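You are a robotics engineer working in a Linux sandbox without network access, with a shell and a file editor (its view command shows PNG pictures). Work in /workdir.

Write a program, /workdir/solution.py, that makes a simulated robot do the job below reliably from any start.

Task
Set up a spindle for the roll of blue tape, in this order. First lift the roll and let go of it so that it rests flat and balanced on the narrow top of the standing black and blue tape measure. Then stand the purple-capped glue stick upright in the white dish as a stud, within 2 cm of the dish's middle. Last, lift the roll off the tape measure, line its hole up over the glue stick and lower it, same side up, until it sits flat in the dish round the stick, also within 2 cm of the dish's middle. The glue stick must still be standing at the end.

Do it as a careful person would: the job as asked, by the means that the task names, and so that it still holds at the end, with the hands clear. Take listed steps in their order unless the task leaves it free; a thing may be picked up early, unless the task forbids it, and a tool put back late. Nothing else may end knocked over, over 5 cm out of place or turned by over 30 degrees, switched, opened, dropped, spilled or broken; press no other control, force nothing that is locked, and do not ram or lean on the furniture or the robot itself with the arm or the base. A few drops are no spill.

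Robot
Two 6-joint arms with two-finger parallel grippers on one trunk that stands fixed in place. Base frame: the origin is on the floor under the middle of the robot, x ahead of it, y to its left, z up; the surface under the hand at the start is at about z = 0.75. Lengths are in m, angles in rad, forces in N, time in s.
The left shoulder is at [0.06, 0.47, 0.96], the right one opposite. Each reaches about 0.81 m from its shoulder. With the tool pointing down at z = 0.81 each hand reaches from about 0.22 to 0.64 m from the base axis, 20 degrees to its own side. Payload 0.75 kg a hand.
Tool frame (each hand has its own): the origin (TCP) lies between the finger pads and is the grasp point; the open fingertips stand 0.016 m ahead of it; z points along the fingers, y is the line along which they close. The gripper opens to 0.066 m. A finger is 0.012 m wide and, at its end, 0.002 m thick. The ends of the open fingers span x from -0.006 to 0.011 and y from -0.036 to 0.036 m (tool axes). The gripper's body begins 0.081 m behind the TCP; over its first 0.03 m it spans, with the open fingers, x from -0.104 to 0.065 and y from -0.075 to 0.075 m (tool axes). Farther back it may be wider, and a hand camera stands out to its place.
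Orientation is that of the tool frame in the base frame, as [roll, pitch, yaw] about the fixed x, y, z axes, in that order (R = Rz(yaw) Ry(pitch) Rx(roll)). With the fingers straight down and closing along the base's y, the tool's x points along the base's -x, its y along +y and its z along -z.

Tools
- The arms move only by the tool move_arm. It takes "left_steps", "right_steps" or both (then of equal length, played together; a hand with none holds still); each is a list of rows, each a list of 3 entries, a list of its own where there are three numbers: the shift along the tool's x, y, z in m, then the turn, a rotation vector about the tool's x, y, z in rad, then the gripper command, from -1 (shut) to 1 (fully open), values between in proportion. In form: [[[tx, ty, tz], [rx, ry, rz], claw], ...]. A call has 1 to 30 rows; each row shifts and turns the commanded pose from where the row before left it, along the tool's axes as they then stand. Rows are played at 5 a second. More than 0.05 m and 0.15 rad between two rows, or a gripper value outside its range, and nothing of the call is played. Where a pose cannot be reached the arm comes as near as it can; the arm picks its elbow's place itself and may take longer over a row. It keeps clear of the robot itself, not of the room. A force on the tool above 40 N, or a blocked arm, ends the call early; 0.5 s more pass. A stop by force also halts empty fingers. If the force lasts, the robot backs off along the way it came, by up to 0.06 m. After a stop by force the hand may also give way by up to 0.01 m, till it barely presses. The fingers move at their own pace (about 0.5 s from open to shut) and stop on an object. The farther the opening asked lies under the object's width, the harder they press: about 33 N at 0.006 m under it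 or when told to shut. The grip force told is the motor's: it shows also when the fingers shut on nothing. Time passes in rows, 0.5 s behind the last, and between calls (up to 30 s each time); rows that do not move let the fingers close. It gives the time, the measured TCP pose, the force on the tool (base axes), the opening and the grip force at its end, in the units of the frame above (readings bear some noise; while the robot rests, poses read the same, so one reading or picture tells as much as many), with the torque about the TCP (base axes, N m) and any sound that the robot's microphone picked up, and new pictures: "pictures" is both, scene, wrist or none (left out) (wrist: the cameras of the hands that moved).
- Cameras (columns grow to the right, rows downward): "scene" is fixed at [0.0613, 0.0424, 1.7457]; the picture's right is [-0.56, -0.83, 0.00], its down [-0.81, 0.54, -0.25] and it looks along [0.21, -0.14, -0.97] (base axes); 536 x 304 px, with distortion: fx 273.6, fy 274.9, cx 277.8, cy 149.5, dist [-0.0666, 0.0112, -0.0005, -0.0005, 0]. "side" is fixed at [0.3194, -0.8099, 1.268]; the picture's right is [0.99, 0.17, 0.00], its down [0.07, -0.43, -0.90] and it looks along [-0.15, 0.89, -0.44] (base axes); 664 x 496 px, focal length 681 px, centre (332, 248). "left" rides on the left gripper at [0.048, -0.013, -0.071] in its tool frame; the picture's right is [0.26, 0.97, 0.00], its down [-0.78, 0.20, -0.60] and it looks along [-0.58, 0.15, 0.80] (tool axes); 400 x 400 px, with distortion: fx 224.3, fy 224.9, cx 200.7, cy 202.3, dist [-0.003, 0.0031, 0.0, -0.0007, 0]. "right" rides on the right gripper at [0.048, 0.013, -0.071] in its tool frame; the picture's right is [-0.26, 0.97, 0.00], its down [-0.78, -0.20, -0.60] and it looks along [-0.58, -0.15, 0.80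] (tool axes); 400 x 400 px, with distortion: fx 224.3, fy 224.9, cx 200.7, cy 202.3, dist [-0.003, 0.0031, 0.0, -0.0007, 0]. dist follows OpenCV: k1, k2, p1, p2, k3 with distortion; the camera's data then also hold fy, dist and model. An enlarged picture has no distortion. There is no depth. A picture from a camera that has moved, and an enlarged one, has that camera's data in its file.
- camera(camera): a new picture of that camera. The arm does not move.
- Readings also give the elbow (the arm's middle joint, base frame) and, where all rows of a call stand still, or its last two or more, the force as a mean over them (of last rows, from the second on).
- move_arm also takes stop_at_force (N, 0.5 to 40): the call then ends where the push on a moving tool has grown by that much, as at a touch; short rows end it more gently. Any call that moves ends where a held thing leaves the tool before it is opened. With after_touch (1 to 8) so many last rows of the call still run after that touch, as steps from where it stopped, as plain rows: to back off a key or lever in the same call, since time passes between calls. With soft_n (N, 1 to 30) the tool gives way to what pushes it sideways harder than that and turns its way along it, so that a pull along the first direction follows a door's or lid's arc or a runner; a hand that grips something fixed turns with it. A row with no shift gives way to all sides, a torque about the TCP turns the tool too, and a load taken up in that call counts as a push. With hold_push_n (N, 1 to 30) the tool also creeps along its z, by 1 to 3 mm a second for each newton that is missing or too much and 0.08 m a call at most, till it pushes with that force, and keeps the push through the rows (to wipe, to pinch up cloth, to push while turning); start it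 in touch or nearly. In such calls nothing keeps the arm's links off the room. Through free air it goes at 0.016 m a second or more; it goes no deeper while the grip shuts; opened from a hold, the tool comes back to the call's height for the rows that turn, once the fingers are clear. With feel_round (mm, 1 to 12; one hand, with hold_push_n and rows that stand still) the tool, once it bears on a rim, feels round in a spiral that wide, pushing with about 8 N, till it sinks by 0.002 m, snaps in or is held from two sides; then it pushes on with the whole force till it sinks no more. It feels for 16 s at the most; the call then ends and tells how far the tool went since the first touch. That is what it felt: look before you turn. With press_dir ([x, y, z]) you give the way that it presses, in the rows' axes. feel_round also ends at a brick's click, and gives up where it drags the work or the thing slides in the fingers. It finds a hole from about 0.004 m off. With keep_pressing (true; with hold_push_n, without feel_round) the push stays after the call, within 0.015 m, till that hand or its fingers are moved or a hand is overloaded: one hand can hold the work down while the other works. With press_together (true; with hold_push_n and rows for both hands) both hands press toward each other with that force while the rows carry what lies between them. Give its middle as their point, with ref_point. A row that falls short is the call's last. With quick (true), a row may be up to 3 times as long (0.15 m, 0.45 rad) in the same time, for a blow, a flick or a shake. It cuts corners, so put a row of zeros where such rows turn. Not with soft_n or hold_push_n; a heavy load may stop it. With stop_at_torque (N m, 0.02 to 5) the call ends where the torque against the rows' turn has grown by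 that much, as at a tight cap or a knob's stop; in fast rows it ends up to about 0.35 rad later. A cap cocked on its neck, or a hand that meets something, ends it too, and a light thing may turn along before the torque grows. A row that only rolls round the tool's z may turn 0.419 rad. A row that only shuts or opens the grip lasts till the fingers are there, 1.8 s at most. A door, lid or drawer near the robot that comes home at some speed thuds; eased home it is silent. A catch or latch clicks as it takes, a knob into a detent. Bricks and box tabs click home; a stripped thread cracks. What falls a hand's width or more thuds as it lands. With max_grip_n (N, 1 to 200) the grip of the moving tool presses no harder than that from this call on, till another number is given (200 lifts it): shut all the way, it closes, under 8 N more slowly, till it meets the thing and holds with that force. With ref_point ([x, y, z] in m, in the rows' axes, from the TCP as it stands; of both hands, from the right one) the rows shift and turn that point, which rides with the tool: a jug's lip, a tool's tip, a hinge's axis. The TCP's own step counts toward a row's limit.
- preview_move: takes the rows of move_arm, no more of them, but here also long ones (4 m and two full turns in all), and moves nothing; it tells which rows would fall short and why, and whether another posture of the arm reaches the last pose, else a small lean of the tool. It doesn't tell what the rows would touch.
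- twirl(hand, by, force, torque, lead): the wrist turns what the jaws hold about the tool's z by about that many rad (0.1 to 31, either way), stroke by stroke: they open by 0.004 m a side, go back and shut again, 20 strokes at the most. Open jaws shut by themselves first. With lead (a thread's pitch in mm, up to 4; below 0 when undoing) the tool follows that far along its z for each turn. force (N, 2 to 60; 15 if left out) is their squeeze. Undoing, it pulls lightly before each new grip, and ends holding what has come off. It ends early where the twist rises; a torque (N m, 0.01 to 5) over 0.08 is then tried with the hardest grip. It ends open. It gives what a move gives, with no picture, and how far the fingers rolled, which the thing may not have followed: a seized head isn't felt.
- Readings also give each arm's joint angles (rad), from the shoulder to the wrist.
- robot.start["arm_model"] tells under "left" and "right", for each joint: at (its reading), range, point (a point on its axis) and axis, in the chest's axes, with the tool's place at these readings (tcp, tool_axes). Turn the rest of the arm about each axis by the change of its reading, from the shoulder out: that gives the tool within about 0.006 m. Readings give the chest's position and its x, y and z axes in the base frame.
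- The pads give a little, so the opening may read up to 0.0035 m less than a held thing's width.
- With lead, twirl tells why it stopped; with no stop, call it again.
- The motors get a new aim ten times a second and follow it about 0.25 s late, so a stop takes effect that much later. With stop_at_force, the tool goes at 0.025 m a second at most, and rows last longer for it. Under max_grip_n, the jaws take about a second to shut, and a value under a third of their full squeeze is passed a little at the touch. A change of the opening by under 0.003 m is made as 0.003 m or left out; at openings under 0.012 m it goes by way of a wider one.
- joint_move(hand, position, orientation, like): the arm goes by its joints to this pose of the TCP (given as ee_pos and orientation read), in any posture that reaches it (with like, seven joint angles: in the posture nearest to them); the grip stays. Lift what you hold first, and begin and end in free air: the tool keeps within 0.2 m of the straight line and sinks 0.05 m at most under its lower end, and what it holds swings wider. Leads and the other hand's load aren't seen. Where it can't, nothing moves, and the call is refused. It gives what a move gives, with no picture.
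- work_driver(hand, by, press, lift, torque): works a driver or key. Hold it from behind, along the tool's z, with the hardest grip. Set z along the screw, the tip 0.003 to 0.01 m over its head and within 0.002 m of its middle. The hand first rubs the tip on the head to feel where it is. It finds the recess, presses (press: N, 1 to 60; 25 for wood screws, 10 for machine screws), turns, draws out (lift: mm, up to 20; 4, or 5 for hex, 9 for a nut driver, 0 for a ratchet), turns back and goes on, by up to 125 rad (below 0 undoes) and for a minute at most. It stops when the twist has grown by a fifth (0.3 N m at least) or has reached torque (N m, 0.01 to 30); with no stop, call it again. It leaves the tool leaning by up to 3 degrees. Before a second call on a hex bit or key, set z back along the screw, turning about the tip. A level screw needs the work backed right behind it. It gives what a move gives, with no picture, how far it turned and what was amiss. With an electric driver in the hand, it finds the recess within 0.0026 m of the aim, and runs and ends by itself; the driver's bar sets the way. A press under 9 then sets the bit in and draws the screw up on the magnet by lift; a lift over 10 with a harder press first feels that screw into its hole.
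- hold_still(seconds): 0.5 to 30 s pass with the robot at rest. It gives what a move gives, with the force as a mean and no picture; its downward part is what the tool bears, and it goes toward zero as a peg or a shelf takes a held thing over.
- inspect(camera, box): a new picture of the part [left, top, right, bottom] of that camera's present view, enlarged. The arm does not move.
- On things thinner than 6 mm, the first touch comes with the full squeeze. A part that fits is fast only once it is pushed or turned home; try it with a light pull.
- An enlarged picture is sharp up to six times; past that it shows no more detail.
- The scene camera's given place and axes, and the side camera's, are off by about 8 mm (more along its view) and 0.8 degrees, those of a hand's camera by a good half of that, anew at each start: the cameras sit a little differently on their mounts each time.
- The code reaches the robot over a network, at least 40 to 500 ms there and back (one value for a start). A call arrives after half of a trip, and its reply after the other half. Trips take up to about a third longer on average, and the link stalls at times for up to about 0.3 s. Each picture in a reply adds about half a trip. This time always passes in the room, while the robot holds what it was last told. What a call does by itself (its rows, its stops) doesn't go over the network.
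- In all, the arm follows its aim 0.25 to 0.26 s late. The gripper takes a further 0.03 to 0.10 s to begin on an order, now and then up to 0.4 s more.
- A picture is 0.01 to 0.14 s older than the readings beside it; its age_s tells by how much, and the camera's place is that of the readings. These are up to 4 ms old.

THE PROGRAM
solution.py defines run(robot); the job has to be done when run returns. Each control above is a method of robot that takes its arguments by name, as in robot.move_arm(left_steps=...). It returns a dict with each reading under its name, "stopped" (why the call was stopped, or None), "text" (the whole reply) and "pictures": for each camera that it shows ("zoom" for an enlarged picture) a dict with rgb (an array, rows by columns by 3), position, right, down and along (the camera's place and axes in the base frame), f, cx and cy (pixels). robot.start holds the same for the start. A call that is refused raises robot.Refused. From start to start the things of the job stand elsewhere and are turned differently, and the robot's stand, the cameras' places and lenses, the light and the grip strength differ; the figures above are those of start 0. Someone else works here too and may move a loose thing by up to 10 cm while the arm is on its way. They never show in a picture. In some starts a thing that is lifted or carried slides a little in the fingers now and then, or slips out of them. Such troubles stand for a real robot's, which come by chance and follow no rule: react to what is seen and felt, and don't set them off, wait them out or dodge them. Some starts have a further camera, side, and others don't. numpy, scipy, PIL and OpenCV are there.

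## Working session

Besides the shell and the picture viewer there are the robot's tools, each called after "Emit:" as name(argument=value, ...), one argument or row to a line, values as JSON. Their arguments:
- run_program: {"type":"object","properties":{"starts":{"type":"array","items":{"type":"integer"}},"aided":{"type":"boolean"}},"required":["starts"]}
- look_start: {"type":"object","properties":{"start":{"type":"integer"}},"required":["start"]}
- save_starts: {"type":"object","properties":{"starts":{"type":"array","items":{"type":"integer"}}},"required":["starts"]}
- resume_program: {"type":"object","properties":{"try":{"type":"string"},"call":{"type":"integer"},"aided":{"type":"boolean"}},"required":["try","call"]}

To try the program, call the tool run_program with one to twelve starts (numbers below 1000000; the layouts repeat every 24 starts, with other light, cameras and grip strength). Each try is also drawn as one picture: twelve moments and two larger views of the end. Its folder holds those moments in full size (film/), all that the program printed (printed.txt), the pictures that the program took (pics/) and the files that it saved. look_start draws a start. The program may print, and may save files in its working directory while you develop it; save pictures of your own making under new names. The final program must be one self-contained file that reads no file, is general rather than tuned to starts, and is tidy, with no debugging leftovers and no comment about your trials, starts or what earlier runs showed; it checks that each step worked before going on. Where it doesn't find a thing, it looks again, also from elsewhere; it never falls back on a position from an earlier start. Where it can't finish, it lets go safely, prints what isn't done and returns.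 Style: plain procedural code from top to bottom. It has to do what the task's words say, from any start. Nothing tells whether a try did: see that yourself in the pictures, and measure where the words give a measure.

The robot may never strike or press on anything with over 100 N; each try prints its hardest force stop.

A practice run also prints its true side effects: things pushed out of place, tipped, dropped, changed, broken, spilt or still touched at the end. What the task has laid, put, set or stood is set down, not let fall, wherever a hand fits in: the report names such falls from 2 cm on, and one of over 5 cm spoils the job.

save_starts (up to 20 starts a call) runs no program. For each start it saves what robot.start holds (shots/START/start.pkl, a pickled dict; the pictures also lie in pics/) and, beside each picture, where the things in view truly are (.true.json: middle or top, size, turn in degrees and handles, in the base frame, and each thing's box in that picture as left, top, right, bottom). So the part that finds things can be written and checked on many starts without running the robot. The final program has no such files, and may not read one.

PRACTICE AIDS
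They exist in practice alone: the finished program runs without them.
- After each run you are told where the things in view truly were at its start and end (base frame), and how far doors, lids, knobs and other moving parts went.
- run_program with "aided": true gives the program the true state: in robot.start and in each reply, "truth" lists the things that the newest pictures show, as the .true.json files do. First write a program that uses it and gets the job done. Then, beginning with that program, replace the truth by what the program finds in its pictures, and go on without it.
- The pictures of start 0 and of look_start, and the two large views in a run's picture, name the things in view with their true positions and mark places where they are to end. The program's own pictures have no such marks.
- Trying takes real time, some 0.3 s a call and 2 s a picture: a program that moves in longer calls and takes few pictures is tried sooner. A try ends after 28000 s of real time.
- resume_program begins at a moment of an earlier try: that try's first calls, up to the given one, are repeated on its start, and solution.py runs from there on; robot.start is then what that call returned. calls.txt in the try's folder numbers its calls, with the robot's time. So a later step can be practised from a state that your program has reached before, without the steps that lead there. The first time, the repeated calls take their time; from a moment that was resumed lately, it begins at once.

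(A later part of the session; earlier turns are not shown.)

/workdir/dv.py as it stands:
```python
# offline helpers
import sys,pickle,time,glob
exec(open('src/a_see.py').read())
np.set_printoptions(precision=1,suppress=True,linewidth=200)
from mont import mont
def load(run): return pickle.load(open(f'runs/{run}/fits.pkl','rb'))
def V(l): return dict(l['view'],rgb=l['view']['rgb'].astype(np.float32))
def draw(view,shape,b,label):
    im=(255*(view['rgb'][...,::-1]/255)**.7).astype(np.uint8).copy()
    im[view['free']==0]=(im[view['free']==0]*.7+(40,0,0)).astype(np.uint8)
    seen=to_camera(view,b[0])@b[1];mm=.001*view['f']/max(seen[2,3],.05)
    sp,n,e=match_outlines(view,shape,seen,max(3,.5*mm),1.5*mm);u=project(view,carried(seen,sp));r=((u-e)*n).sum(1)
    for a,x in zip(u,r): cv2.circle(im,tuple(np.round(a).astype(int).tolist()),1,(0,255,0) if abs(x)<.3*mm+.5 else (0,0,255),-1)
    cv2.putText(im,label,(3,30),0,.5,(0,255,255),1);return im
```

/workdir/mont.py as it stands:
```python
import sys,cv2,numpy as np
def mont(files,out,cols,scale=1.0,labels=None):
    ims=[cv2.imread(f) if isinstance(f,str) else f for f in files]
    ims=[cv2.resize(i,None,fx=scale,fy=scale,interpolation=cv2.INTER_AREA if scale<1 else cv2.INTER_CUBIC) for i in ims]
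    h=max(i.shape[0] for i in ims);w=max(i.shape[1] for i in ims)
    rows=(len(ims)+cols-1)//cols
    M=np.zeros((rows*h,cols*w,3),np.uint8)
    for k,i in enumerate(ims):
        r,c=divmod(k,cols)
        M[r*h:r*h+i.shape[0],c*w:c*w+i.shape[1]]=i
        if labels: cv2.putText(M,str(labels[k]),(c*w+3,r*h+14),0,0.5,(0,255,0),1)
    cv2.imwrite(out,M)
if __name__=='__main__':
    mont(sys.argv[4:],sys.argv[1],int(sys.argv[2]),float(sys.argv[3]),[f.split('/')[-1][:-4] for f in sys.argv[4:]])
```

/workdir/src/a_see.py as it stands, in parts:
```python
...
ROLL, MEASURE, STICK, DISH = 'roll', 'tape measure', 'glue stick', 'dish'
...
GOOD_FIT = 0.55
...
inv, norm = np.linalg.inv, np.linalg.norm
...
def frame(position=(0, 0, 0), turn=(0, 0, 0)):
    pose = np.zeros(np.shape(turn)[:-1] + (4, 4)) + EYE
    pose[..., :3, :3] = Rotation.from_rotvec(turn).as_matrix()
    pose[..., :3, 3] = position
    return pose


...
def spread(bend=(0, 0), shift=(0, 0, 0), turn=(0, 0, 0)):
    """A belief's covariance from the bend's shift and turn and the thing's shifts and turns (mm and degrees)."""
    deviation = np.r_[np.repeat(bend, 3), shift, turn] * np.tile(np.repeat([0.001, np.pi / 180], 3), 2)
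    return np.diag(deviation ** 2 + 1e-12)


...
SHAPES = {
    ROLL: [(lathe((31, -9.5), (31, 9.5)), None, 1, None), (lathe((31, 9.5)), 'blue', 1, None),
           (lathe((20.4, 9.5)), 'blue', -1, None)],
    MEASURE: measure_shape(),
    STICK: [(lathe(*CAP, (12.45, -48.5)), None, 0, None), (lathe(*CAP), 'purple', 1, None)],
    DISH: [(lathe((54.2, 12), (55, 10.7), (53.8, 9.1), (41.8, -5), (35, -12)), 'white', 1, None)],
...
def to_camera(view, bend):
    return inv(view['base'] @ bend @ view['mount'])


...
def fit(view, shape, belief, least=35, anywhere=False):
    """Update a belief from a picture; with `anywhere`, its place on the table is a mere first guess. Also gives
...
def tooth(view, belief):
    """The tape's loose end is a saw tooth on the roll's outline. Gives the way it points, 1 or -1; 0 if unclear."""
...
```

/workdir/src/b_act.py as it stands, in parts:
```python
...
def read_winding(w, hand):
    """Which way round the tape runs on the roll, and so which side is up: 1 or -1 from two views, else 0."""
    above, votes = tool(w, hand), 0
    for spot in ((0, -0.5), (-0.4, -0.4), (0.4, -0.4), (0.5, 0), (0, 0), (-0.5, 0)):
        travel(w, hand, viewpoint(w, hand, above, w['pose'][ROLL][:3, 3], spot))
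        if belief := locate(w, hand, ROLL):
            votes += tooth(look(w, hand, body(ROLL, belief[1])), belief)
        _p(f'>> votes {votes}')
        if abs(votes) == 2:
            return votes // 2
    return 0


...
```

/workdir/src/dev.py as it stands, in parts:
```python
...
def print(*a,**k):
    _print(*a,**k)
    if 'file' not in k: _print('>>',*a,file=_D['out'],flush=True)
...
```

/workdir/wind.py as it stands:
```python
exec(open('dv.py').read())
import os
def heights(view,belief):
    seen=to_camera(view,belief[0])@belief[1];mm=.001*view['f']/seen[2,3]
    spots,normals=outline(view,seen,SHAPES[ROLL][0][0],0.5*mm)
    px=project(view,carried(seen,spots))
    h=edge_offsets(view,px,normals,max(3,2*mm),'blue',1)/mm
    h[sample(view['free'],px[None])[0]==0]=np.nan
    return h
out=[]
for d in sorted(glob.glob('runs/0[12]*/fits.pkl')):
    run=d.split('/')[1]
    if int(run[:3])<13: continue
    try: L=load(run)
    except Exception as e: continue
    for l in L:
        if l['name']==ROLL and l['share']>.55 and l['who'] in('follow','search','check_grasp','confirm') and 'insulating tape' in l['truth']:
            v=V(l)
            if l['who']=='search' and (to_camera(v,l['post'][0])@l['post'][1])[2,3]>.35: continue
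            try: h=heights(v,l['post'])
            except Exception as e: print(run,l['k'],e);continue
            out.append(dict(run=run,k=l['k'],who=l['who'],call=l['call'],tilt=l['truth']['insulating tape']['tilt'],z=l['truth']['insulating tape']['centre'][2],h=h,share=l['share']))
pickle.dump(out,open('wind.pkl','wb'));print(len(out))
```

Emit:
run_program(
  starts=[1,20,17,22],
  aided=true,
)

```text
start 1: the program ran to its end; ended at 249 s after 170 calls; force stops 0; side effects: none; picture: runs/034_start1/film.png
truly, at the start (base frame, m): insulating tape middle [0.325, -0.122, 0.759], turned -164.0 degrees; tape measure middle [0.42, 0.124, 0.783], turned 1.0 degrees; glue stick middle [0.402, -0.278, 0.798], turned -79.0 degrees; trinket dish middle [0.461, -0.161, 0.762], turned -146.0 degrees; spool of fishing line middle [0.365, -0.478, 0.76], turned -90.0 degrees; scale hook middle [0.531, -0.033, 0.757], turned to -0.1 degrees (shut -100.0, open 100.0); battery lid catch middle [0.586, -0.049, 0.778], turned to -0.0 degrees (shut 0.0, open 30.0); battery lid middle [0.6, -0.035, 0.778], turned to -0.0 degrees (shut 0.0, open 120.0); scale power button middle [0.648, -0.018, 0.78], slid to -0.0 (shut 0.0, open 0.002); scale zero button middle [0.648, -0.035, 0.78], slid to -0.0 (shut 0.0, open 0.002); scale unit button middle [0.648, -0.053, 0.78], slid to -0.0 (shut 0.0, open 0.002); shad lure middle [0.634, 0.181, 0.757], turned -99.0 degrees; fish scale middle [0.655, -0.035, 0.764], turned -91.0 degrees; small link pack middle [0.667, 0.115, 0.754], turned -77.0 degrees; mouse pad middle [0.709, -0.195, 0.751], turned -91.0 degrees; pliers middle [0.742, -0.552, 0.758], turned -82.0 degrees
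truly, at the end (base frame, m): insulating tape middle [0.272, -0.018, 0.759], turned -122.0 degrees; tape measure middle [0.42, 0.124, 0.783], turned 1.0 degrees; glue stick middle [0.402, -0.278, 0.798], turned -79.0 degrees; trinket dish middle [0.461, -0.161, 0.762], turned -146.0 degrees; spool of fishing line middle [0.365, -0.478, 0.76], turned -90.0 degrees; scale hook middle [0.531, -0.033, 0.757], turned to -0.1 degrees (shut -100.0, open 100.0); shad lure middle [0.634, 0.181, 0.757], turned -99.0 degrees
truly, parts that move: scale hook turns from -100 (shut) to 100 (open) degrees: -0.1 at the start, -0.1 to -0.1 on the way, -0.1 at the end; battery lid catch turns from 0 (shut) to 30 (open) degrees: -0 at the start, -0 to -0 on the way, -0 at the end; battery lid turns from 0 (shut) to 120 (open) degrees: -0 at the start, -0 to -0 on the way, -0 at the end; scale power button slides from 0 (shut) to 2 (open) mm: -0 at the start, -0 to -0 on the way, -0 at the end; scale zero button slides from 0 (shut) to 2 (open) mm: -0 at the start, -0 to -0 on the way, -0 at the end; scale unit button slides from 0 (shut) to 2 (open) mm: -0 at the start, -0 to -0 on the way, -0 at the end; link pack lid turns from 0 (shut) to 170 (open) degrees: -0 at the start, -0 to -0 on the way, -0 at the end; scale ring turns from -100 (shut) to 100 (open) degrees: 15.1 at the start, 15.1 to 15.1 on the way, 15.1 at the end
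Setback: the hand does not line up.
winding now 1
The spindle is set up.
calls 170 fits 59 cpu 8

start 20: the program ran to its end; ended at 190 s after 223 calls; force stops 0; side effects: none; picture: runs/034_start20/film.png
truly, at the start (base frame, m): insulating tape middle [0.337, 0.263, 0.759], turned 156.0 degrees; tape measure middle [0.441, 0.218, 0.783], turned 166.0 degrees; glue stick middle [0.307, -0.167, 0.798], turned -116.0 degrees; trinket dish middle [0.328, 0.094, 0.762], turned -62.0 degrees; scale hook middle [0.531, 0.017, 0.757], turned to -0.1 degrees (shut -100.0, open 100.0); battery lid middle [0.6, 0.015, 0.778], turned to -0.0 degrees (shut 0.0, open 120.0); shad lure middle [0.634, 0.231, 0.757], turned -99.0 degrees
truly, at the end (base frame, m): insulating tape middle [0.337, 0.263, 0.759], turned 156.0 degrees; tape measure middle [0.441, 0.218, 0.783], turned 166.0 degrees; glue stick middle [0.307, -0.167, 0.798], turned -116.0 degrees; trinket dish middle [0.328, 0.094, 0.762], turned -62.0 degrees; shad lure middle [0.634, 0.231, 0.757], turned -99.0 degrees; spool of fishing line middle [0.394, -0.36, 0.76], turned -90.0 degrees; scale hook middle [0.531, 0.017, 0.757], turned to -0.1 degrees (shut -100.0, open 100.0); small link pack middle [0.667, 0.165, 0.754], turned -77.0 degrees; battery lid middle [0.6, 0.015, 0.778], turned to -0.0 degrees (shut 0.0, open 120.0); link pack lid middle [0.703, 0.171, 0.76], turned to -0.0 degrees (shut 0.0, open 170.0); earphone lead middle [0.692, 0.426, 0.751]; perch lure middle [0.721, 0.316, 0.757], turned -81.0 degrees; scale zero button middle [0.648, 0.015, 0.78], slid to -0.0 (shut 0.0, open 0.002); charging cord middle [0.61, 0.565, 0.755]; fish scale middle [0.655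, 0.015, 0.764], turned -91.0 degrees; scale unit button middle [0.648, -0.003, 0.78], slid to -0.0 (shut 0.0, open 0.002)
truly, parts that move: scale hook turns from -100 (shut) to 100 (open) degrees: -0.1 at the start, -0.1 to -0.1 on the way, -0.1 at the end; battery lid turns from 0 (shut) to 120 (open) degrees: -0 at the start, -0 to -0 on the way, -0 at the end; link pack lid turns from 0 (shut) to 170 (open) degrees: -0 at the start, -0 to -0 on the way, -0 at the end; scale power button slides from 0 (shut) to 2 (open) mm: -0 at the start, -0 to -0 on the way, -0 at the end; scale zero button slides from 0 (shut) to 2 (open) mm: -0 at the start, -0 to -0 on the way, -0 at the end; scale unit button slides from 0 (shut) to 2 (open) mm: -0 at the start, -0 to -0 on the way, -0 at the end
Setback: the roll is not where it was.
Setback: the roll is not where it was.
Setback: the roll is not where it was.
Setback: the roll is not where it was.
Setback: the roll is not where it was.
The spindle is set up.
calls 223 fits 114 cpu 18

start 17: the program ran to its end; ended at 294 s after 334 calls; force stops 0; side effects: none; picture: runs/034_start17/film.png
truly, at the start (base frame, m): insulating tape middle [0.392, 0.302, 0.759], turned -89.0 degrees; tape measure middle [0.251, 0.345, 0.783], turned 146.0 degrees; glue stick middle [0.317, -0.047, 0.798], turned -19.0 degrees; trinket dish middle [0.373, 0.09, 0.762], turned 75.0 degrees; scale hook middle [0.531, 0.017, 0.757], turned to -0.1 degrees (shut -100.0, open 100.0); battery lid middle [0.6, 0.016, 0.778], turned to -0.0 degrees (shut 0.0, open 120.0); spool of fishing line middle [0.365, -0.26, 0.76], turned -90.0 degrees; scale unit button middle [0.648, -0.002, 0.78], slid to -0.0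 (shut 0.0, open 0.002); scale zero button middle [0.648, 0.015, 0.78], slid to -0.0 (shut 0.0, open 0.002); scale power button middle [0.649, 0.033, 0.78], slid to -0.0 (shut 0.0, open 0.002); fish scale middle [0.655, 0.015, 0.764], turned -91.0 degrees; charging cord middle [0.61, 0.565, 0.755]; lamp shade middle [0.764, 0.499, 0.999], turned to -0.0 degrees (shut -35.0, open 50.0); shad lure middle [0.634, 0.231, 0.757], turned -99.0 degrees; earphone lead middle [0.692, 0.426, 0.751]; earbud middle [0.685, 0.537, 0.756], turned 125.0 degrees
truly, at the end (base frame, m): insulating tape middle [0.373, 0.088, 0.767], turned -114.0 degrees; tape measure middle [0.25, 0.345, 0.783], turned 146.0 degrees; glue stick middle [0.374, 0.087, 0.806], turned -5.0 degrees; trinket dish middle [0.373, 0.09, 0.762], turned 75.0 degrees; spool of fishing line middle [0.365, -0.26, 0.76], turned -90.0 degrees; laptop charger middle [0.275, 0.84, 0.8], turned -90.0 degrees; charging cord middle [0.61, 0.565, 0.755]
truly, parts that move: scale hook turns from -100 (shut) to 100 (open) degrees: -0.1 at the start, -0.1 to -0.1 on the way, -0.1 at the end; battery lid turns from 0 (shut) to 120 (open) degrees: -0 at the start, -0 to -0 on the way, -0 at the end; scale unit button slides from 0 (shut) to 2 (open) mm: -0 at the start, -0 to -0 on the way, -0 at the end; scale zero button slides from 0 (shut) to 2 (open) mm: -0 at the start, -0 to -0 on the way, -0 at the end; scale power button slides from 0 (shut) to 2 (open) mm: -0 at the start, -0 to -0 on the way, -0 at the end; lamp shade turns from -35 (shut) to 50 (open) degrees: -0 at the start, -0 to -0 on the way, -0 at the end; link pack lid turns from 0 (shut) to 170 (open) degrees: -0 at the start, -0 to -0 on the way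, -0 at the end; scale ring turns from -100 (shut) to 100 (open) degrees: 15.1 at the start, 15.1 to 15.1 on the way, 15.1 at the end
The spindle is set up.
calls 334 fits 120 cpu 15

start 22: the program ran to its end; ended at 403 s after 384 calls; force stops 0; side effects: none; picture: runs/034_start22/film.png
truly, at the start (base frame, m): insulating tape middle [0.308, -0.036, 0.759], turned 88.0 degrees; tape measure middle [0.297, 0.061, 0.783], turned 6.0 degrees; glue stick middle [0.391, -0.448, 0.798], turned 24.0 degrees; trinket dish middle [0.284, -0.357, 0.762], turned -111.0 degrees; scale hook middle [0.481, -0.033, 0.757], turned to -0.1 degrees (shut -100.0, open 100.0); spool of fishing line middle [0.315, -0.561, 0.76], turned -90.0 degrees; battery lid catch middle [0.536, -0.049, 0.778], turned to -0.0 degrees (shut 0.0, open 30.0); battery lid middle [0.55, -0.035, 0.778], turned to -0.0 degrees (shut 0.0, open 120.0); scale unit button middle [0.598, -0.053, 0.78], slid to -0.0 (shut 0.0, open 0.002); scale zero button middle [0.598, -0.035, 0.78], slid to -0.0 (shut 0.0, open 0.002); scale power button middle [0.598, -0.018, 0.78], slid to -0.0 (shut 0.0, open 0.002); fish scale middle [0.605, -0.035, 0.764], turned -91.0 degrees; treble hook middle [0.558, 0.146, 0.757], turned 175.0 degrees; pliers middle [0.692, -0.552, 0.758], turned -82.0 degrees; shad lure middle [0.584, 0.181, 0.757], turned -99.0 degrees; small link pack middle [0.617, 0.115, 0.754], turned -77.0 degrees
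truly, at the end (base frame, m): insulating tape middle [0.28, -0.356, 0.767], turned 134.0 degrees; tape measure middle [0.297, 0.06, 0.783], turned 6.0 degrees; glue stick middle [0.281, -0.358, 0.806], turned 47.0 degrees; trinket dish middle [0.283, -0.357, 0.762], turned -111.0 degrees; spool of fishing line middle [0.315, -0.561, 0.76], turned -90.0 degrees; charging cord middle [0.56, 0.515, 0.755]; lamp cord middle [0.621, 0.645, 0.784]; large firm cushion middle [0.646, 0.694, 0.8], turned -90.0 degrees; earbud middle [0.635, 0.487, 0.756], turned 125.0 degrees
truly, parts that move: scale hook turns from -100 (shut) to 100 (open) degrees: -0.1 at the start, -0.1 to -0.1 on the way, -0.1 at the end; battery lid catch turns from 0 (shut) to 30 (open) degrees: -0 at the start, -0 to -0 on the way, -0 at the end; battery lid turns from 0 (shut) to 120 (open) degrees: -0 at the start, -0 to -0 on the way, -0 at the end; scale unit button slides from 0 (shut) to 2 (open) mm: -0 at the start, -0 to -0 on the way, -0 at the end; scale zero button slides from 0 (shut) to 2 (open) mm: -0 at the start, -0 to -0 on the way, -0 at the end; scale power button slides from 0 (shut) to 2 (open) mm: -0 at the start, -0 to -0 on the way, -0 at the end; link pack lid turns from 0 (shut) to 170 (open) degrees: -0 at the start, -0 to -0 on the way, -0 at the end; scale ring turns from -100 (shut) to 100 (open) degrees: 15.1 at the start, 15.1 to 15.1 on the way, 15.1 at the end
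Setback: the roll is not where it was.
The spindle is set up.
calls 384 fits 139 cpu 18
```

```bash
cd /workdir && for s in 1 20 17 22; do echo == $s; awk '/ turn_over /{f=1} f' runs/034_start$s/dev.txt | grep -m4 "follow\|check_grasp" | cut -c1-200; done; grep -h "votes" runs/034_*/dev.txt | tr -d '\n' | sed 's/>> votes//g'
```

```text
== 1
  fit21 c76 follow roll q=0.81 pose [ 330.9   77.8 1122.8] tilt 3.9 rel [-41.    8.3 102.4] d [-31.6  -3.9   1.9] bend [8.8 0.1 3.8] [-2.2  0.7  0.9] T[76] [ 340.   76. 1125.] tilt 178 yaw -115.0
  fit22 c78 follow roll q=0.85 pose [ 331.    76.4 1123.2] tilt 3.7 rel [22.3  2.7 60.8] d [-1.5 -1.9 -0.5] bend [9.9 1.3 4. ] [-1.7 -0.1  2. ] T[78] [ 340.   76. 1125.] tilt 178 yaw -115.0
  fit23 c80 follow roll q=0.82 pose [ 331.4   79.2 1123.5] tilt 2.3 rel [17.4  2.1 27.3] d [ 1.3  1.6 -0. ] bend [9.9 0.7 3.2] [-3.3  0.8  2.7] T[80] [ 341.   76. 1124.] tilt 178 yaw -115.0
  fit33 c100 check_grasp roll q=0.95 pose [-0. -0. 10.] tilt 155.2 rel [-0. -0. 10.] d [-0.2  0.   0.1] bend [ 0. -0. -0.] [-0.  0.  0.] T[100] [271. -21. 816.] tilt 2 yaw -121.0
== 20
== 17
== 22
 1 2 1 1 1 1 2 1 1 1 1 1 1 1 2 0 1 2 0 1 2 0 1 2 0 1 2 1 2 0 1 1 1 1 1
```

```bash
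cd /workdir && awk '/ turn_over /{f=1} f' runs/034_start1/dev.txt | sed -n 6,16p | cut -c1-170; echo; grep -v "^  fit.*search \(dish\|glue\|tape\)" runs/034_start20/dev.txt | awk '/lean 25/{f=1} f' | head -16 | cut -c1-210; grep -h "votes\|roll by" runs/034_start17/dev.txt runs/034_start22/dev.txt | tr '\n' ' ' | sed 's/>> votes//g'
```

```text
c75 t116 travel l at [ 278.9  131.5 1204.5] err [-0.7 -1.8 -3.6] rot [0.4 0.5 0.2] gap 65.9 F [-13.2   0.  -14.9]
  fit21 c76 follow roll q=0.81 pose [ 330.9   77.8 1122.8] tilt 3.9 rel [-41.    8.3 102.4] d [-31.6  -3.9   1.9] bend [8.8 0.1 3.8] [-2.2  0.7  0.9] T[76] [ 340.   76. 1
c77 t119 sink l at [ 333.1   74.6 1195.6] err [ 0.7 -1.4  0.2] rot [ 0.3  0.4 -0.4] gap 65.9 F [-18.8  -1.4 -15.3]
  fit22 c78 follow roll q=0.85 pose [ 331.    76.4 1123.2] tilt 3.7 rel [22.3  2.7 60.8] d [-1.5 -1.9 -0.5] bend [9.9 1.3 4. ] [-1.7 -0.1  2. ] T[78] [ 340.   76. 1125.] 
c79 t121 sink l at [ 338.8   67.3 1161.9] err [  7.9   0.9 -13.7] rot [-0.2  1.4 -0.4] gap 65.9 F [24.4  1.7 15. ]
  fit23 c80 follow roll q=0.82 pose [ 331.4   79.2 1123.5] tilt 2.3 rel [17.4  2.1 27.3] d [ 1.3  1.6 -0. ] bend [9.9 0.7 3.2] [-3.3  0.8  2.7] T[80] [ 341.   76. 1124.] 
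c81 t123 line_up short 0.0 l at [ 335.9   73.2 1160.4] err [ 3.  -0.4 20.3] rot [0.  3.2 0.4] gap 65.9 F [14.9  1.   4.9]
c82 t124 line_up short 0.6 l at [ 332.6   76.1 1159.5] err [-1.3 -1.4 19.4] rot [-0.2  4.4  0.3] gap 65.9 F [-1.  -0.7 -8.9]
c84 t127 turn_over l at [ 329.2   82.2 1221.9] err [-6.8  0.6 12. ] rot [ 0.3 -1.6 -0.1] gap 65.9 F [-21.   -1.4 -19.3]
c85 t132 travel l at [ 298.   496.3 1029.8] err [-2.4 -3.4 -0.2] rot [-1.   0.1  0.3] gap 65.9 F [ 5.4 -1.1  6.6]
c86 t135 turn_over r at [ 391.6   -8.  1092.7] err [  5.3   2.7 -18.9] rot [-0.7  1.9  0.1] gap 60.6 F [26.7  6.8 -7.7]

>> roll by left cost 0.87 lean 25
c30 t31 travel l at [335.  266.7 895.5] err [0.4 3.5 1.5] rot [0.3 0.4 0.3] gap 65.9 F [14.8  1.1 -1.1]
  fit21 c32 search roll q=0.94 pose [335.7 255.7 759.5] tilt 0.0 rel [ 42.1  -2.8 124.6] d [-0.9 -1.2 -4.6] bend [1.9 0.  3.9] [2.5 2.4 0.4] T[32] [337. 263. 759.] tilt 0 yaw 156.0
c33 t33 sink l at [335.2 256.2 884.9] err [2.7 0.3 9.4] rot [ 0.3 -1.9  0.1] gap 65.9 F [3.  1.4 7.8]
c34 t34 sink l at [331.8 256.3 865. ] err [-0.  -1.7  0.1] rot [-0.  -0.2 -0.4] gap 65.9 F [ 4.  -2.3  8. ]
c35 t35 sink l at [332.7 257.3 845.5] err [ 0.1 -0.4  0.5] rot [ 0.  -0.1 -0.2] gap 65.9 F [ 4.4 -1.4  7.7]
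c36 t36 sink l at [332.8 258.3 828.4] err [-0.5  0.5 -1. ] rot [0.1 0.2 0.2] gap 65.9 F [ 3.  -2.1  5.5]
  fit22 c37 follow roll q=0.92 pose [333.8 252.3 759.5] tilt 0.3 rel [22.5 -7.5 60.1] d [-0.2 -7.1  0. ] bend [1.2 4.3 4.7] [4.5 2.4 2.8] T[37] [337. 263. 759.] tilt 0 yaw 156.0
c38 t38 sink l at [329.5 251.2 809.5] err [1.3 1.1 1.1] rot [-0.2 -0.3  0.8] gap 65.9 F [2.2 0.4 1.6]
  fit23 c39 follow roll q=0.24 pose [334.7 243.8 759.5] tilt 0.3 rel [18.8 -2.4 42.1] d [ 2.  -2.1  0. ] bend [-5.9 -0.1  7.2] [5.5 2.5 4.4] T[39] [337. 263. 759.] tilt 0 yaw 156.0
>> Setback: the roll is not where it was.
c40 t39 rise short -3.9 l at [327.4 251.1 808.1] err [-2.8 -1.4 -1.4] rot [ 0.1  0.5 -0.8] gap 65.9 F [-0.3  0.  -0.4]
c41 t40 rise short -1.9 l at [328.1 251.3 808.7] err [-2.4 -0.8 -0.8] rot [ 0.1  0.3 -0.7] gap 65.9 F [ 0.2 -2.   2.1]
c42 t41 rise short -2.0 l at [329.9 251.2 809.2] err [-0.6  0.3 -0.3] rot [ 0.4 -0.2 -0.6] gap 65.9 F [ 2.7 -1.4 -1.2]
c43 t42 rise short -3.0 l at [328.5 251.7 808.7] err [-2.1 -0.2 -0.8] rot [ 0.3  0.3 -0.8] gap 65.9 F [ 3.2  0.9 -4.1]
c44 t42 rise short -2.1 l at [329.6 252.2 809.1] err [-1.8  0.8 -0.4] rot [ 0.2  0.1 -0.8] gap 65.9 F [ 5.3 -1.1 -5.1]
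>> roll by left cost 0.00 lean 0  1  1  1  1  1  1 >> roll by left cost 0.00 lean 0 >> roll by left cost 0.00 lean 0 >> roll by right cost 0.70 lean 20  1  2 >> roll by right cost 0.87 lean 25 >> roll by right cost 1.40 lean 25  0  1  1  1  1  1 >> roll by left cost 1.21 lean 15 >> roll by right cost 1.73 lean 20 
```

```bash
cd /workdir && grep "follow\|search roll\|>>\|calibrate" runs/034_start20/dev.txt | cut -c1-175 | awk 'NR<=26'; cd runs/034_start20; python3 ../../mont.py ../../v/a.png 4 0.9 d000.jpg d021.jpg d022.jpg d023.jpg
```

```text
  fit0 c4 calibrate other q=0.88 pose [0.8 4.6 8.7] tilt 0.0 rel [0.8 4.6 8.7] d [0.8 4.6 8.7] bend [-0. -0. -0.] [ 0.  0. -0.] 
  fit1 c9 calibrate other q=1.00 pose [ 8.   0.4 -9.2] tilt 0.0 rel [ 8.   0.4 -9.2] d [ 8.   0.4 -9.2] bend [-0. -0.  0.] [-0. -0. -0.] 
  fit8 c15 search roll q=0.94 pose [323.2 264.  759.5] tilt 0.0 rel [-284.2   70.4  933.5] d [-0.8 -2.9 -1.9] bend [0.  1.  2.7] [ 0.  0. -0.] T[15] [337. 263. 759.] tilt 0 ya
>> roll by left cost 0.00 lean 0
  fit18 c21 search roll q=0.97 pose [339.9 256.1 759.5] tilt 0.0 rel [-25.9   3.1 135.9] d [-1.7 -1.7 -1.3] bend [-0.   0.   0.3] [1.5 2.3 0.2] T[21] [337. 263. 759.] tilt 0 y
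  fit19 c24 search roll q=0.99 pose [340.8 258.5 759.5] tilt 0.0 rel [ 13.8  -3.3 137.7] d [-1.3  1.4  0.3] bend [-0.   0.  -0.1] [1.5 2.3 0.3] T[24] [337. 263. 759.] tilt 0 y
>> votes 1
  fit20 c28 search roll q=0.97 pose [335.2 262.1 759.5] tilt 0.0 rel [-22.1 -79.7 132.2] d [-1.4 -1.5  1. ] bend [-0.   0.  -0.3] [2.1 2.1 0.5] T[28] [337. 263. 759.] tilt 0 y
>> votes 2
>> roll by left cost 0.87 lean 25
  fit21 c32 search roll q=0.94 pose [335.7 255.7 759.5] tilt 0.0 rel [ 42.1  -2.8 124.6] d [-0.9 -1.2 -4.6] bend [1.9 0.  3.9] [2.5 2.4 0.4] T[32] [337. 263. 759.] tilt 0 yaw 
  fit22 c37 follow roll q=0.92 pose [333.8 252.3 759.5] tilt 0.3 rel [22.5 -7.5 60.1] d [-0.2 -7.1  0. ] bend [1.2 4.3 4.7] [4.5 2.4 2.8] T[37] [337. 263. 759.] tilt 0 yaw 156
  fit23 c39 follow roll q=0.24 pose [334.7 243.8 759.5] tilt 0.3 rel [18.8 -2.4 42.1] d [ 2.  -2.1  0. ] bend [-5.9 -0.1  7.2] [5.5 2.5 4.4] T[39] [337. 263. 759.] tilt 0 yaw 
>> Setback: the roll is not where it was.
  fit30 c60 search roll q=0.95 pose [323.1 264.  759.5] tilt 0.0 rel [-284.1   70.4  933.3] d [-0.7 -3.  -2.1] bend [0.  1.1 2.8] [ 0.  0. -0.] T[60] [337. 263. 759.] tilt 0 y
>> roll by left cost 0.87 lean 25
  fit40 c66 search roll q=0.97 pose [337.4 256.7 759.5] tilt 0.0 rel [ 33.7   1.1 131.6] d [-1.1 -1.9  1.1] bend [0.9 4.3 4.2] [4.  2.6 2.9] T[66] [337. 263. 759.] tilt 0 yaw 
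  fit41 c69 search roll q=0.96 pose [334.8 255.7 759.5] tilt 0.0 rel [  5.4  -8.  135.6] d [ 0.7 -0.5  0.2] bend [0.8 4.3 3.9] [4.  2.5 3. ] T[69] [337. 263. 759.] tilt 0 yaw 
>> votes 0
  fit42 c73 search roll q=0.98 pose [323.  265.9 759.5] tilt 0.1 rel [-19.1 -88.  167.3] d [-1.1 -2.1  7.8] bend [-0.3  4.4  1.4] [5.  1.1 2.5] T[73] [337. 263. 759.] tilt 0 y
>> votes 1
  fit43 c77 search roll q=0.97 pose [336.9 238.6 759.5] tilt 0.1 rel [-22.3  60.8 153.1] d [ 2.1 -2.3 -4.7] bend [1.  4.3 4.3] [3.2 2.7 3.5] T[77] [337. 263. 759.] tilt 0 yaw 
  fit44 c77 search roll q=0.25 pose [372.9 267.8 759.5] tilt 0.0 rel [-24.8 110.5 156.1] d [-0.8  0.6  1.5] bend [-0.5  4.4  1. ] [4.8 1.  2.7] T[77] [337. 263. 759.] tilt 0 y
>> votes 2
>> roll by left cost 0.87 lean 25
  fit45 c81 search roll q=0.96 pose [341.8 256.9 759.5] tilt 0.0 rel [ 53.7  19.9 117.8] d [ 0.4 -0.2 -0.2] bend [0.9 4.3 4.2] [3.6 2.6 3.2] T[81] [337. 263. 759.] tilt 0 yaw 
```

View /workdir/v/a.png

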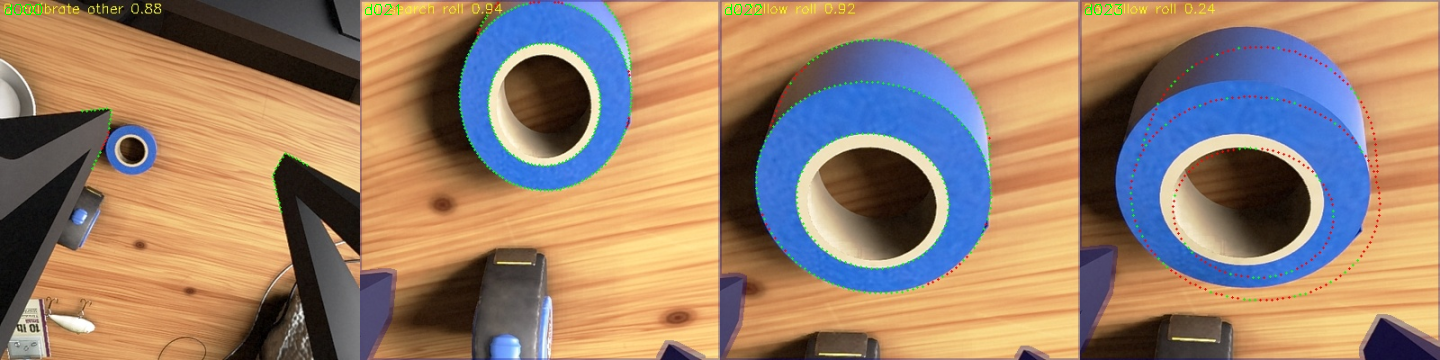

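```bash
cd /workdir && grep "follow" runs/034_start20/dev.txt | cut -c1-150; grep "calibrate" runs/033_start20/dev.txt runs/0[12]*_start20/dev.txt | cut -c1-130;  grep "follow" runs/033_start20/dev.txt | head -4| cut -c1-150
```

```text
  fit22 c37 follow roll q=0.92 pose [333.8 252.3 759.5] tilt 0.3 rel [22.5 -7.5 60.1] d [-0.2 -7.1  0. ] bend [1.2 4.3 4.7] [4.5 2.4 2.8] T[37] [337. 
  fit23 c39 follow roll q=0.24 pose [334.7 243.8 759.5] tilt 0.3 rel [18.8 -2.4 42.1] d [ 2.  -2.1  0. ] bend [-5.9 -0.1  7.2] [5.5 2.5 4.4] T[39] [33
  fit46 c86 follow roll q=0.24 pose [346.1 246.7 759.5] tilt 0.1 rel [27.3 -6.  62.3] d [ 1.7 -6.1  1.2] bend [-8.6  6.   7.5] [4.6 2.2 1.3] T[86] [33
  fit69 c132 follow roll q=0.25 pose [345.9 247.3 759.5] tilt 0.1 rel [26.2 -4.5 61.2] d [ 1.4 -5.7  1.2] bend [-8.   6.3  7.5] [4.6 2.3 1.7] T[132] [
  fit90 c177 follow roll q=0.22 pose [344.8 248.1 759.5] tilt 0.1 rel [25.9 -5.3 62. ] d [ 1.7 -5.6  0.8] bend [-7.6  6.   7.2] [4.1 2.5 0.9] T[177] [
  fit113 c223 follow roll q=0.20 pose [345.9 247.7 759.5] tilt 0.1 rel [24.6 -7.  61.3] d [ 1.6 -5.9  0.9] bend [-8.4  6.1  7.5] [4.2 2.3 0.9] T[223] 
runs/033_start20/dev.txt:  fit0 c4 calibrate other q=0.88 pose [0.8 4.6 8.7] tilt 0.0 rel [0.8 4.6 8.7] d [0.8 4.6 8.7] bend [-0. 
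runs/033_start20/dev.txt:  fit1 c9 calibrate other q=1.00 pose [ 8.   0.4 -9.2] tilt 0.0 rel [ 8.   0.4 -9.2] d [ 8.   0.4 -9.2] b
runs/022_start20/dev.txt:  fit0 c4 calibrate other q=0.89 pose [0.7 4.5 8.6] tilt 0.0 rel [0.7 4.5 8.6] d [0.7 4.5 8.6] bend [-0. 
runs/022_start20/dev.txt:  fit1 c9 calibrate other q=1.00 pose [ 8.   0.3 -9.2] tilt 0.0 rel [ 8.   0.3 -9.2] d [ 8.   0.3 -9.2] b
  fit23 c37 follow roll q=0.19 pose [335.4 255.4 759.5] tilt 0.0 rel [23.7  0.  60.5] d [ 0.2  0.2 -0.3] bend [ 2.  -0.3  4.1] [2.4 2.4 0.3] T[37] [31
  fit44 c79 follow roll q=0.97 pose [264.4 218.2 759.5] tilt 0.1 rel [22.2  0.4 59.7] d [-2.  -0.1 -0.3] bend [ 0.7  2.4 -0.9] [ 3.7 -1.3  0.8] T[79] 
  fit45 c81 follow roll q=0.97 pose [263.8 218.1 759.5] tilt 0.1 rel [16.   0.1 41.3] d [ 1.4 -1.   0. ] bend [-0.9  2.8 -0.8] [ 3.9 -1.2  1.1] T[81] 
  fit48 c116 follow roll q=0.84 pose [ 333.9  -89.1 1121.1] tilt 7.1 rel [ 13.1 -10.2  84.6] d [-20.7 -10.3   4.8] bend [10.5  6.2 -2.3] [ 1.3 -0.1 -0
```

```bash
cd /workdir && cat > t11.py <<'EOF'
exec(open('dv.py').read())
L=load('034_start20')
def rv(T): return np.degrees(Rotation.from_matrix(T[:3,:3]).as_rotvec())
for k in (18,21,22,23,45,46,68,69):
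    l=L[k];v=V(l);b,p,c=l['prior'];t=np.array(l['truth']['insulating tape']['centre'])
    q0=l['share']
    b2,q=fit(v,SHAPES[ROLL],(b,p,c+spread((6,2))),least=18,anywhere=l['who']=='search')
    rel=inv(v['base']@b2[0])@b2[1];rel0=inv(v['base']@b)@p
    # bend given the true place
    b3,q3=fit(v,SHAPES[ROLL],(b2[0],frame(t+(0,0,.0005)),spread((15,2))))
    print(k,l['who'],round(q0,2),round(q,2),'rel',rel[:3,3]*1e3,'d',(rel-rel0)[:3,3]*1e3,'bend',b2[0][:3,3]*1e3,rv(b2[0]),'| true bend',b3[0][:3,3]*1e3,rv(b3[0]),round(q3,2),'tool',v['base'][:3,3]*1e3)
EOF
python3 t11.py; sed -n '/fit45 /,/fit46 /p' runs/034_start20/dev.txt | cut -c1-150
```

```text
18 search 0.97 0.97 rel [-25.9   3.1 135.9] d [-1.7 -1.7 -1.3] bend [-0.   0.1  0.2] [1.6 2.4 0.2] | true bend [5.9 4.2 0.2] [1.8 2.6 0.1] 0.97 tool [322.8 266.8 896.6]
21 search 0.94 0.94 rel [ 42.1  -2.8 124.7] d [-0.9 -1.1 -4.6] bend [1.9 0.  3.9] [2.6 2.5 0.4] | true bend [4.8 7.  2.6] [2.6 2.5 0.4] 0.93 tool [333.4 266.2 895. ]
22 follow 0.92 0.98 rel [22.6 -7.8 59.9] d [-0.2 -7.4 -0.1] bend [2.  6.1 4.2] [1.6 2.4 1. ] | true bend [ 5.  12.9  2.9] [1.6 2.4 1. ] 0.98 tool [331.9 258.6 827.9]
23 follow 0.24 0.98 rel [21.4 -6.5 41.8] d [ 4.6 -6.1 -0.3] bend [-3.   8.1  4.8] [2.3 0.9 4.1] | true bend [ 0.3 18.5  3.6] [1.9 0.8 4.3] 0.98 tool [328.5 251.3 809.2]
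45 search 0.96 0.97 rel [ 53.7  19.9 117.8] d [ 0.4 -0.2 -0.2] bend [0.9 4.4 4.2] [3.7 2.6 3. ] | true bend [7.8 6.4 1. ] [3.7 2.6 2.9] 0.97 tool [330.9 239.1 893.6]
46 follow 0.24 0.97 rel [29.7 -9.2 58.6] d [ 4.2 -9.2 -2.5] bend [-3.7 11.   7.2] [2.3 2.1 3.3] | true bend [ 3.5 14.3  3.6] [2.2 2.1 3.3] 0.98 tool [336.  255.4 829.7]
68 search 0.97 0.97 rel [ 52.5  20.1 117.4] d [ 0.7 -0.2 -0.3] bend [0.9 4.3 4.2] [3.7 2.6 3. ] | true bend [7.8 6.7 1. ] [3.8 2.6 2.9] 0.97 tool [330.  239.2 892.9]
69 follow 0.25 0.98 rel [28.7 -7.8 57.7] d [ 3.8 -9.  -2.3] bend [-3.3 10.9  7.1] [2.3 2.1 3.3] | true bend [ 3.8 14.3  3.4] [2.3 2.1 3.4] 0.98 tool [335.  254.7 828.5]
  fit45 c81 search roll q=0.96 pose [341.8 256.9 759.5] tilt 0.0 rel [ 53.7  19.9 117.8] d [ 0.4 -0.2 -0.2] bend [0.9 4.3 4.2] [3.6 2.6 3.2] T[81] [33
c82 t74 sink l at [342.1 251.6 879.4] err [7.5 0.6 5.6] rot [-0.  -0.4  0.2] gap 65.9 F [3.5 0.6 7.9]
c83 t75 sink l at [336.1 256.6 859.6] err [-0.3  0.8  0.2] rot [ 0.  -0.3 -0.1] gap 65.9 F [3.3 0.3 7.5]
c84 t77 sink l at [334.1 255.6 838.2] err [-1.3 -1.2 -1.4] rot [-0.2  0.  -0.1] gap 65.9 F [-3.8  0.6  1.6]
c85 t78 sink l at [337.  255.3 830.1] err [1.2 0.4 1.1] rot [ 0.1 -0.2  0.3] gap 65.9 F [ 3.9 -1.6  5.1]
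  fit46 c86 follow roll q=0.24 pose [346.1 246.7 759.5] tilt 0.1 rel [27.3 -6.  62.3] d [ 1.7 -6.1  1.2] bend [-8.6  6.   7.5] [4.6 2.2 1.3] T[86] [33
```

```bash
cd /workdir && cat > t12.py <<'EOF'
exec(open('dv.py').read())
TN={ROLL:'insulating tape',MEASURE:'tape measure',STICK:'glue stick',DISH:'trinket dish'}
for d in sorted(glob.glob('runs/0[23]*/fits.pkl')):
    run=d.split('/')[1]
    if run.startswith('034_start20'): continue
    L=load(run)
    for i,l in enumerate(L):
        if l['who']=='follow' and l['share']<=GOOD_FIT:
            v=V(l);b,p,c=l['prior'];sh=l['shape'] or SHAPES[l['name']]
            b2,q=fit(v,sh,(b,p,c+spread((5,1.5))))
            rel=inv(v['base']@b2[0])@b2[1];rel0=inv(v['base']@b)@p
            t=np.array(l['truth'][TN[l['name']]]['centre'])
            print(run,l['k'],l['name'][:5],f"{l['share']:.2f}->{q:.2f}",'d',(rel-rel0)[:3,3]*1e3,'prior-truth',(p[:2,3]-t[:2])*1e3)
EOF
python3 t12.py
cat > t13.py <<'EOF'
exec(open('wind.py').read().split('out=[]')[0])
ims=[]
for run,sl in(('034_start17',slice(1,7)),('034_start22',slice(None))):
    L=[l for l in load(run) if l['name']==ROLL and l['who']=='search' and l['share']>.7 and l['post'][1][2,3]<.79 and (to_camera(l['view'],l['post'][0])@l['post'][1])[2,3]<.35]
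    L=L[sl] if run[-2:]=='17' else L[-7:-1]
    for l in L:
        v=V(l);h=heights(v,l['post']);g=np.zeros((100,400,3),np.uint8)
        for x,y in enumerate(h):
            if y==y: cv2.circle(g,(int(50+x),int(60-30*y)),1,(0,255,0),-1)
        ims.append(np.r_[(255*(v['rgb'][...,::-1]/255)**.7).astype(np.uint8),g]);cv2.putText(ims[-1],f"{run} {l['k']} t={tooth(v,l['post'])}",(3,14),0,.6,(0,255,255),1)
mont(ims,'v/a.png',6,.8)
EOF
python3 t13.py
```

```text
022_start18 115 glue  0.00->0.00 d [0. 0. 0.] prior-truth [2.1 0.1]
022_start18 117 glue  0.00->0.29 d [8.3 1.3 0.6] prior-truth [2.1 0.1]
022_start20 98 glue  0.00->0.00 d [0. 0. 0.] prior-truth [ 5.1 -3.4]
023_start21 120 glue  0.00->0.00 d [0. 0. 0.] prior-truth [0.8 2.9]
023_start48 16 roll 0.11->0.09 d [13.   5.8 -1.8] prior-truth [ 46.8 -36.5]
023_start49 36 tape  0.11->0.12 d [-0.3 -0.3  1.2] prior-truth [-7.9 14.8]
023_start49 82 tape  0.10->0.67 d [-24.7  18.2   5.1] prior-truth [-7.4 13. ]
023_start49 122 tape  0.13->0.73 d [-24.5  17.2   5.1] prior-truth [-7.  12.8]
023_start49 165 tape  0.13->0.68 d [-24.1  17.4   5. ] prior-truth [-7.  12.3]
023_start49 208 tape  0.14->0.70 d [-26.1  18.1   4.4] prior-truth [-7.3 12.9]
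023_start49 365 glue  0.00->0.29 d [5.  1.5 0.8] prior-truth [3.6 5.6]
023_start50 130 glue  0.00->0.00 d [0. 0. 0.] prior-truth [2.1 3.3]
023_start50 132 glue  0.00->0.00 d [0. 0. 0.] prior-truth [2.1 3.3]
023_start51 14 roll 0.10->0.10 d [ 0.2 -0.2 -0.4] prior-truth [ 69.4 -10.7]
023_start51 132 glue  0.00->0.31 d [4.7 1.1 0.7] prior-truth [ 3.4 -1.1]
023_start51 134 glue  0.00->0.00 d [0. 0. 0.] prior-truth [ 3.4 -1.1]
023_start53 19 roll 0.18->0.21 d [ 0.1  8.3 -1.8] prior-truth [-33.  -87.2]
023_start53 48 tape  0.55->0.76 d [-0.1 -0.3  0.6] prior-truth [ 0.7 -0.5]
023_start53 108 glue  0.00->0.00 d [0. 0. 0.] prior-truth [-3.  -1.2]
023_start53 110 glue  0.00->0.00 d [0. 0. 0.] prior-truth [-3.  -1.2]
023_start55 119 glue  0.00->0.00 d [0. 0. 0.] prior-truth [6.8 3.1]
023_start56 130 glue  0.00->0.00 d [0. 0. 0.] prior-truth [ 3.6 -5.9]
023_start60 132 glue  0.00->0.00 d [0. 0. 0.] prior-truth [1.2 6.9]
023_start60 134 glue  0.00->0.00 d [0. 0. 0.] prior-truth [1.2 6.9]
024_start49 150 glue  0.00->0.31 d [4.2 0.8 0.6] prior-truth [3.9 7.5]
024_start57 99 glue  0.00->0.00 d [0. 0. 0.] prior-truth [ 2.2 -1.7]
024_start58 90 glue  0.55->0.80 d [0.5 1.2 1.9] prior-truth [ 5.4 -0.3]
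024_start59 15 roll 0.17->0.16 d [-0.5  1.2  2.4] prior-truth [-61.6  45.2]
024_start59 35 tape  0.21->0.19 d [-0.6 -1.8 -2.3] prior-truth [-22.6  -2.7]
024_start59 46 tape  0.22->0.40 d [31.6  1.2 -7.2] prior-truth [  1.5 -30.3]
024_start59 148 roll 0.53->0.88 d [ 1.8  1.6 -1.7] prior-truth [7.  1.5]
024_start59 197 glue  0.00->0.00 d [0. 0. 0.] prior-truth [ 2.6 -2.3]
024_start61 146 glue  0.00->0.00 d [0. 0. 0.] prior-truth [0.9 1.2]
024_start61 148 glue  0.00->0.00 d [0. 0. 0.] prior-truth [0.9 1.2]
024_start62 113 glue  0.00->0.00 d [0. 0. 0.] prior-truth [-3.7  7.1]
024_start63 90 glue  0.00->0.00 d [0. 0. 0.] prior-truth [-3.8 -2.2]
024_start66 110 glue  0.00->0.00 d [0. 0. 0.] prior-truth [ 1.5 -1.4]
024_start66 112 glue  0.00->0.00 d [0. 0. 0.] prior-truth [ 1.5 -1.4]
024_start67 115 glue  0.00->0.00 d [0. 0. 0.] prior-truth [ 1.3 11.5]
024_start68 127 tape  0.36->0.83 d [-11.   -7.   -4.2] prior-truth [5.  4.5]
024_start68 206 glue  0.00->0.00 d [0. 0. 0.] prior-truth [ -3.5 -10.4]
024_start68 208 glue  0.00->0.00 d [0. 0. 0.] prior-truth [ -3.5 -10.4]
027_start49 14 roll 0.12->0.14 d [ 0.  -0.9 -2.7] prior-truth [-14.5  66.2]
027_start49 167 glue  0.00->0.37 d [5.2 1.4 1. ] prior-truth [7.3 8.2]
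027_start59 23 tape  0.51->0.80 d [-24.7  -0.4  -0. ] prior-truth [-4.5  3.2]
027_start59 117 glue  0.00->0.00 d [0. 0. 0.] prior-truth [ 3.2 -0.5]
027_start61 116 glue  0.00->0.00 d [0. 0. 0.] prior-truth [1.1 1.3]
027_start61 118 glue  0.00->0.00 d [0. 0. 0.] prior-truth [1.1 1.3]
027_start68 128 glue  0.00->0.00 d [0. 0. 0.] prior-truth [-4.  -6.8]
027_start69 162 glue  0.00->0.00 d [0. 0. 0.] prior-truth [0.7 4.2]
027_start70 100 glue  0.00->0.00 d [0. 0. 0.] prior-truth [-6.   2.6]
027_start71 14 roll 0.20->0.26 d [14.7 -5.5  0.6] prior-truth [ 10.7 -63.8]
027_start72 111 glue  0.00->0.00 d [0. 0. 0.] prior-truth [0.5 4.4]
027_start73 15 roll 0.11->0.14 d [ 0.3 -1.  -0.4] prior-truth [-55.5 -22.8]
027_start73 145 glue  0.00->0.00 d [0. 0. 0.] prior-truth [4.7 5. ]
027_start74 280 roll 0.13->0.12 d [-5.9 -3.1  0.1] prior-truth [-84.4  38.3]
027_start74 387 glue  0.00->0.17 d [5.6 1.2 0.7] prior-truth [4.  4.8]
031_start12 16 roll 0.10->0.15 d [23.5 17.8 -9. ] prior-truth [73.4 31.5]
032_start12 16 roll 0.07->0.08 d [ 0.1 -0.   0.5] prior-truth [53.   8.8]
033_start1 21 roll 0.37->0.82 d [-32.8  -5.1   2.8] prior-truth [-21.7  20.4]
033_start20 23 roll 0.19->0.31 d [  6.8 -22.9   1.3] prior-truth [23.7  7.3]
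034_start22 17 roll 0.18->0.22 d [-0.8 -1.6  1.2] prior-truth [56.6 16.8]
```

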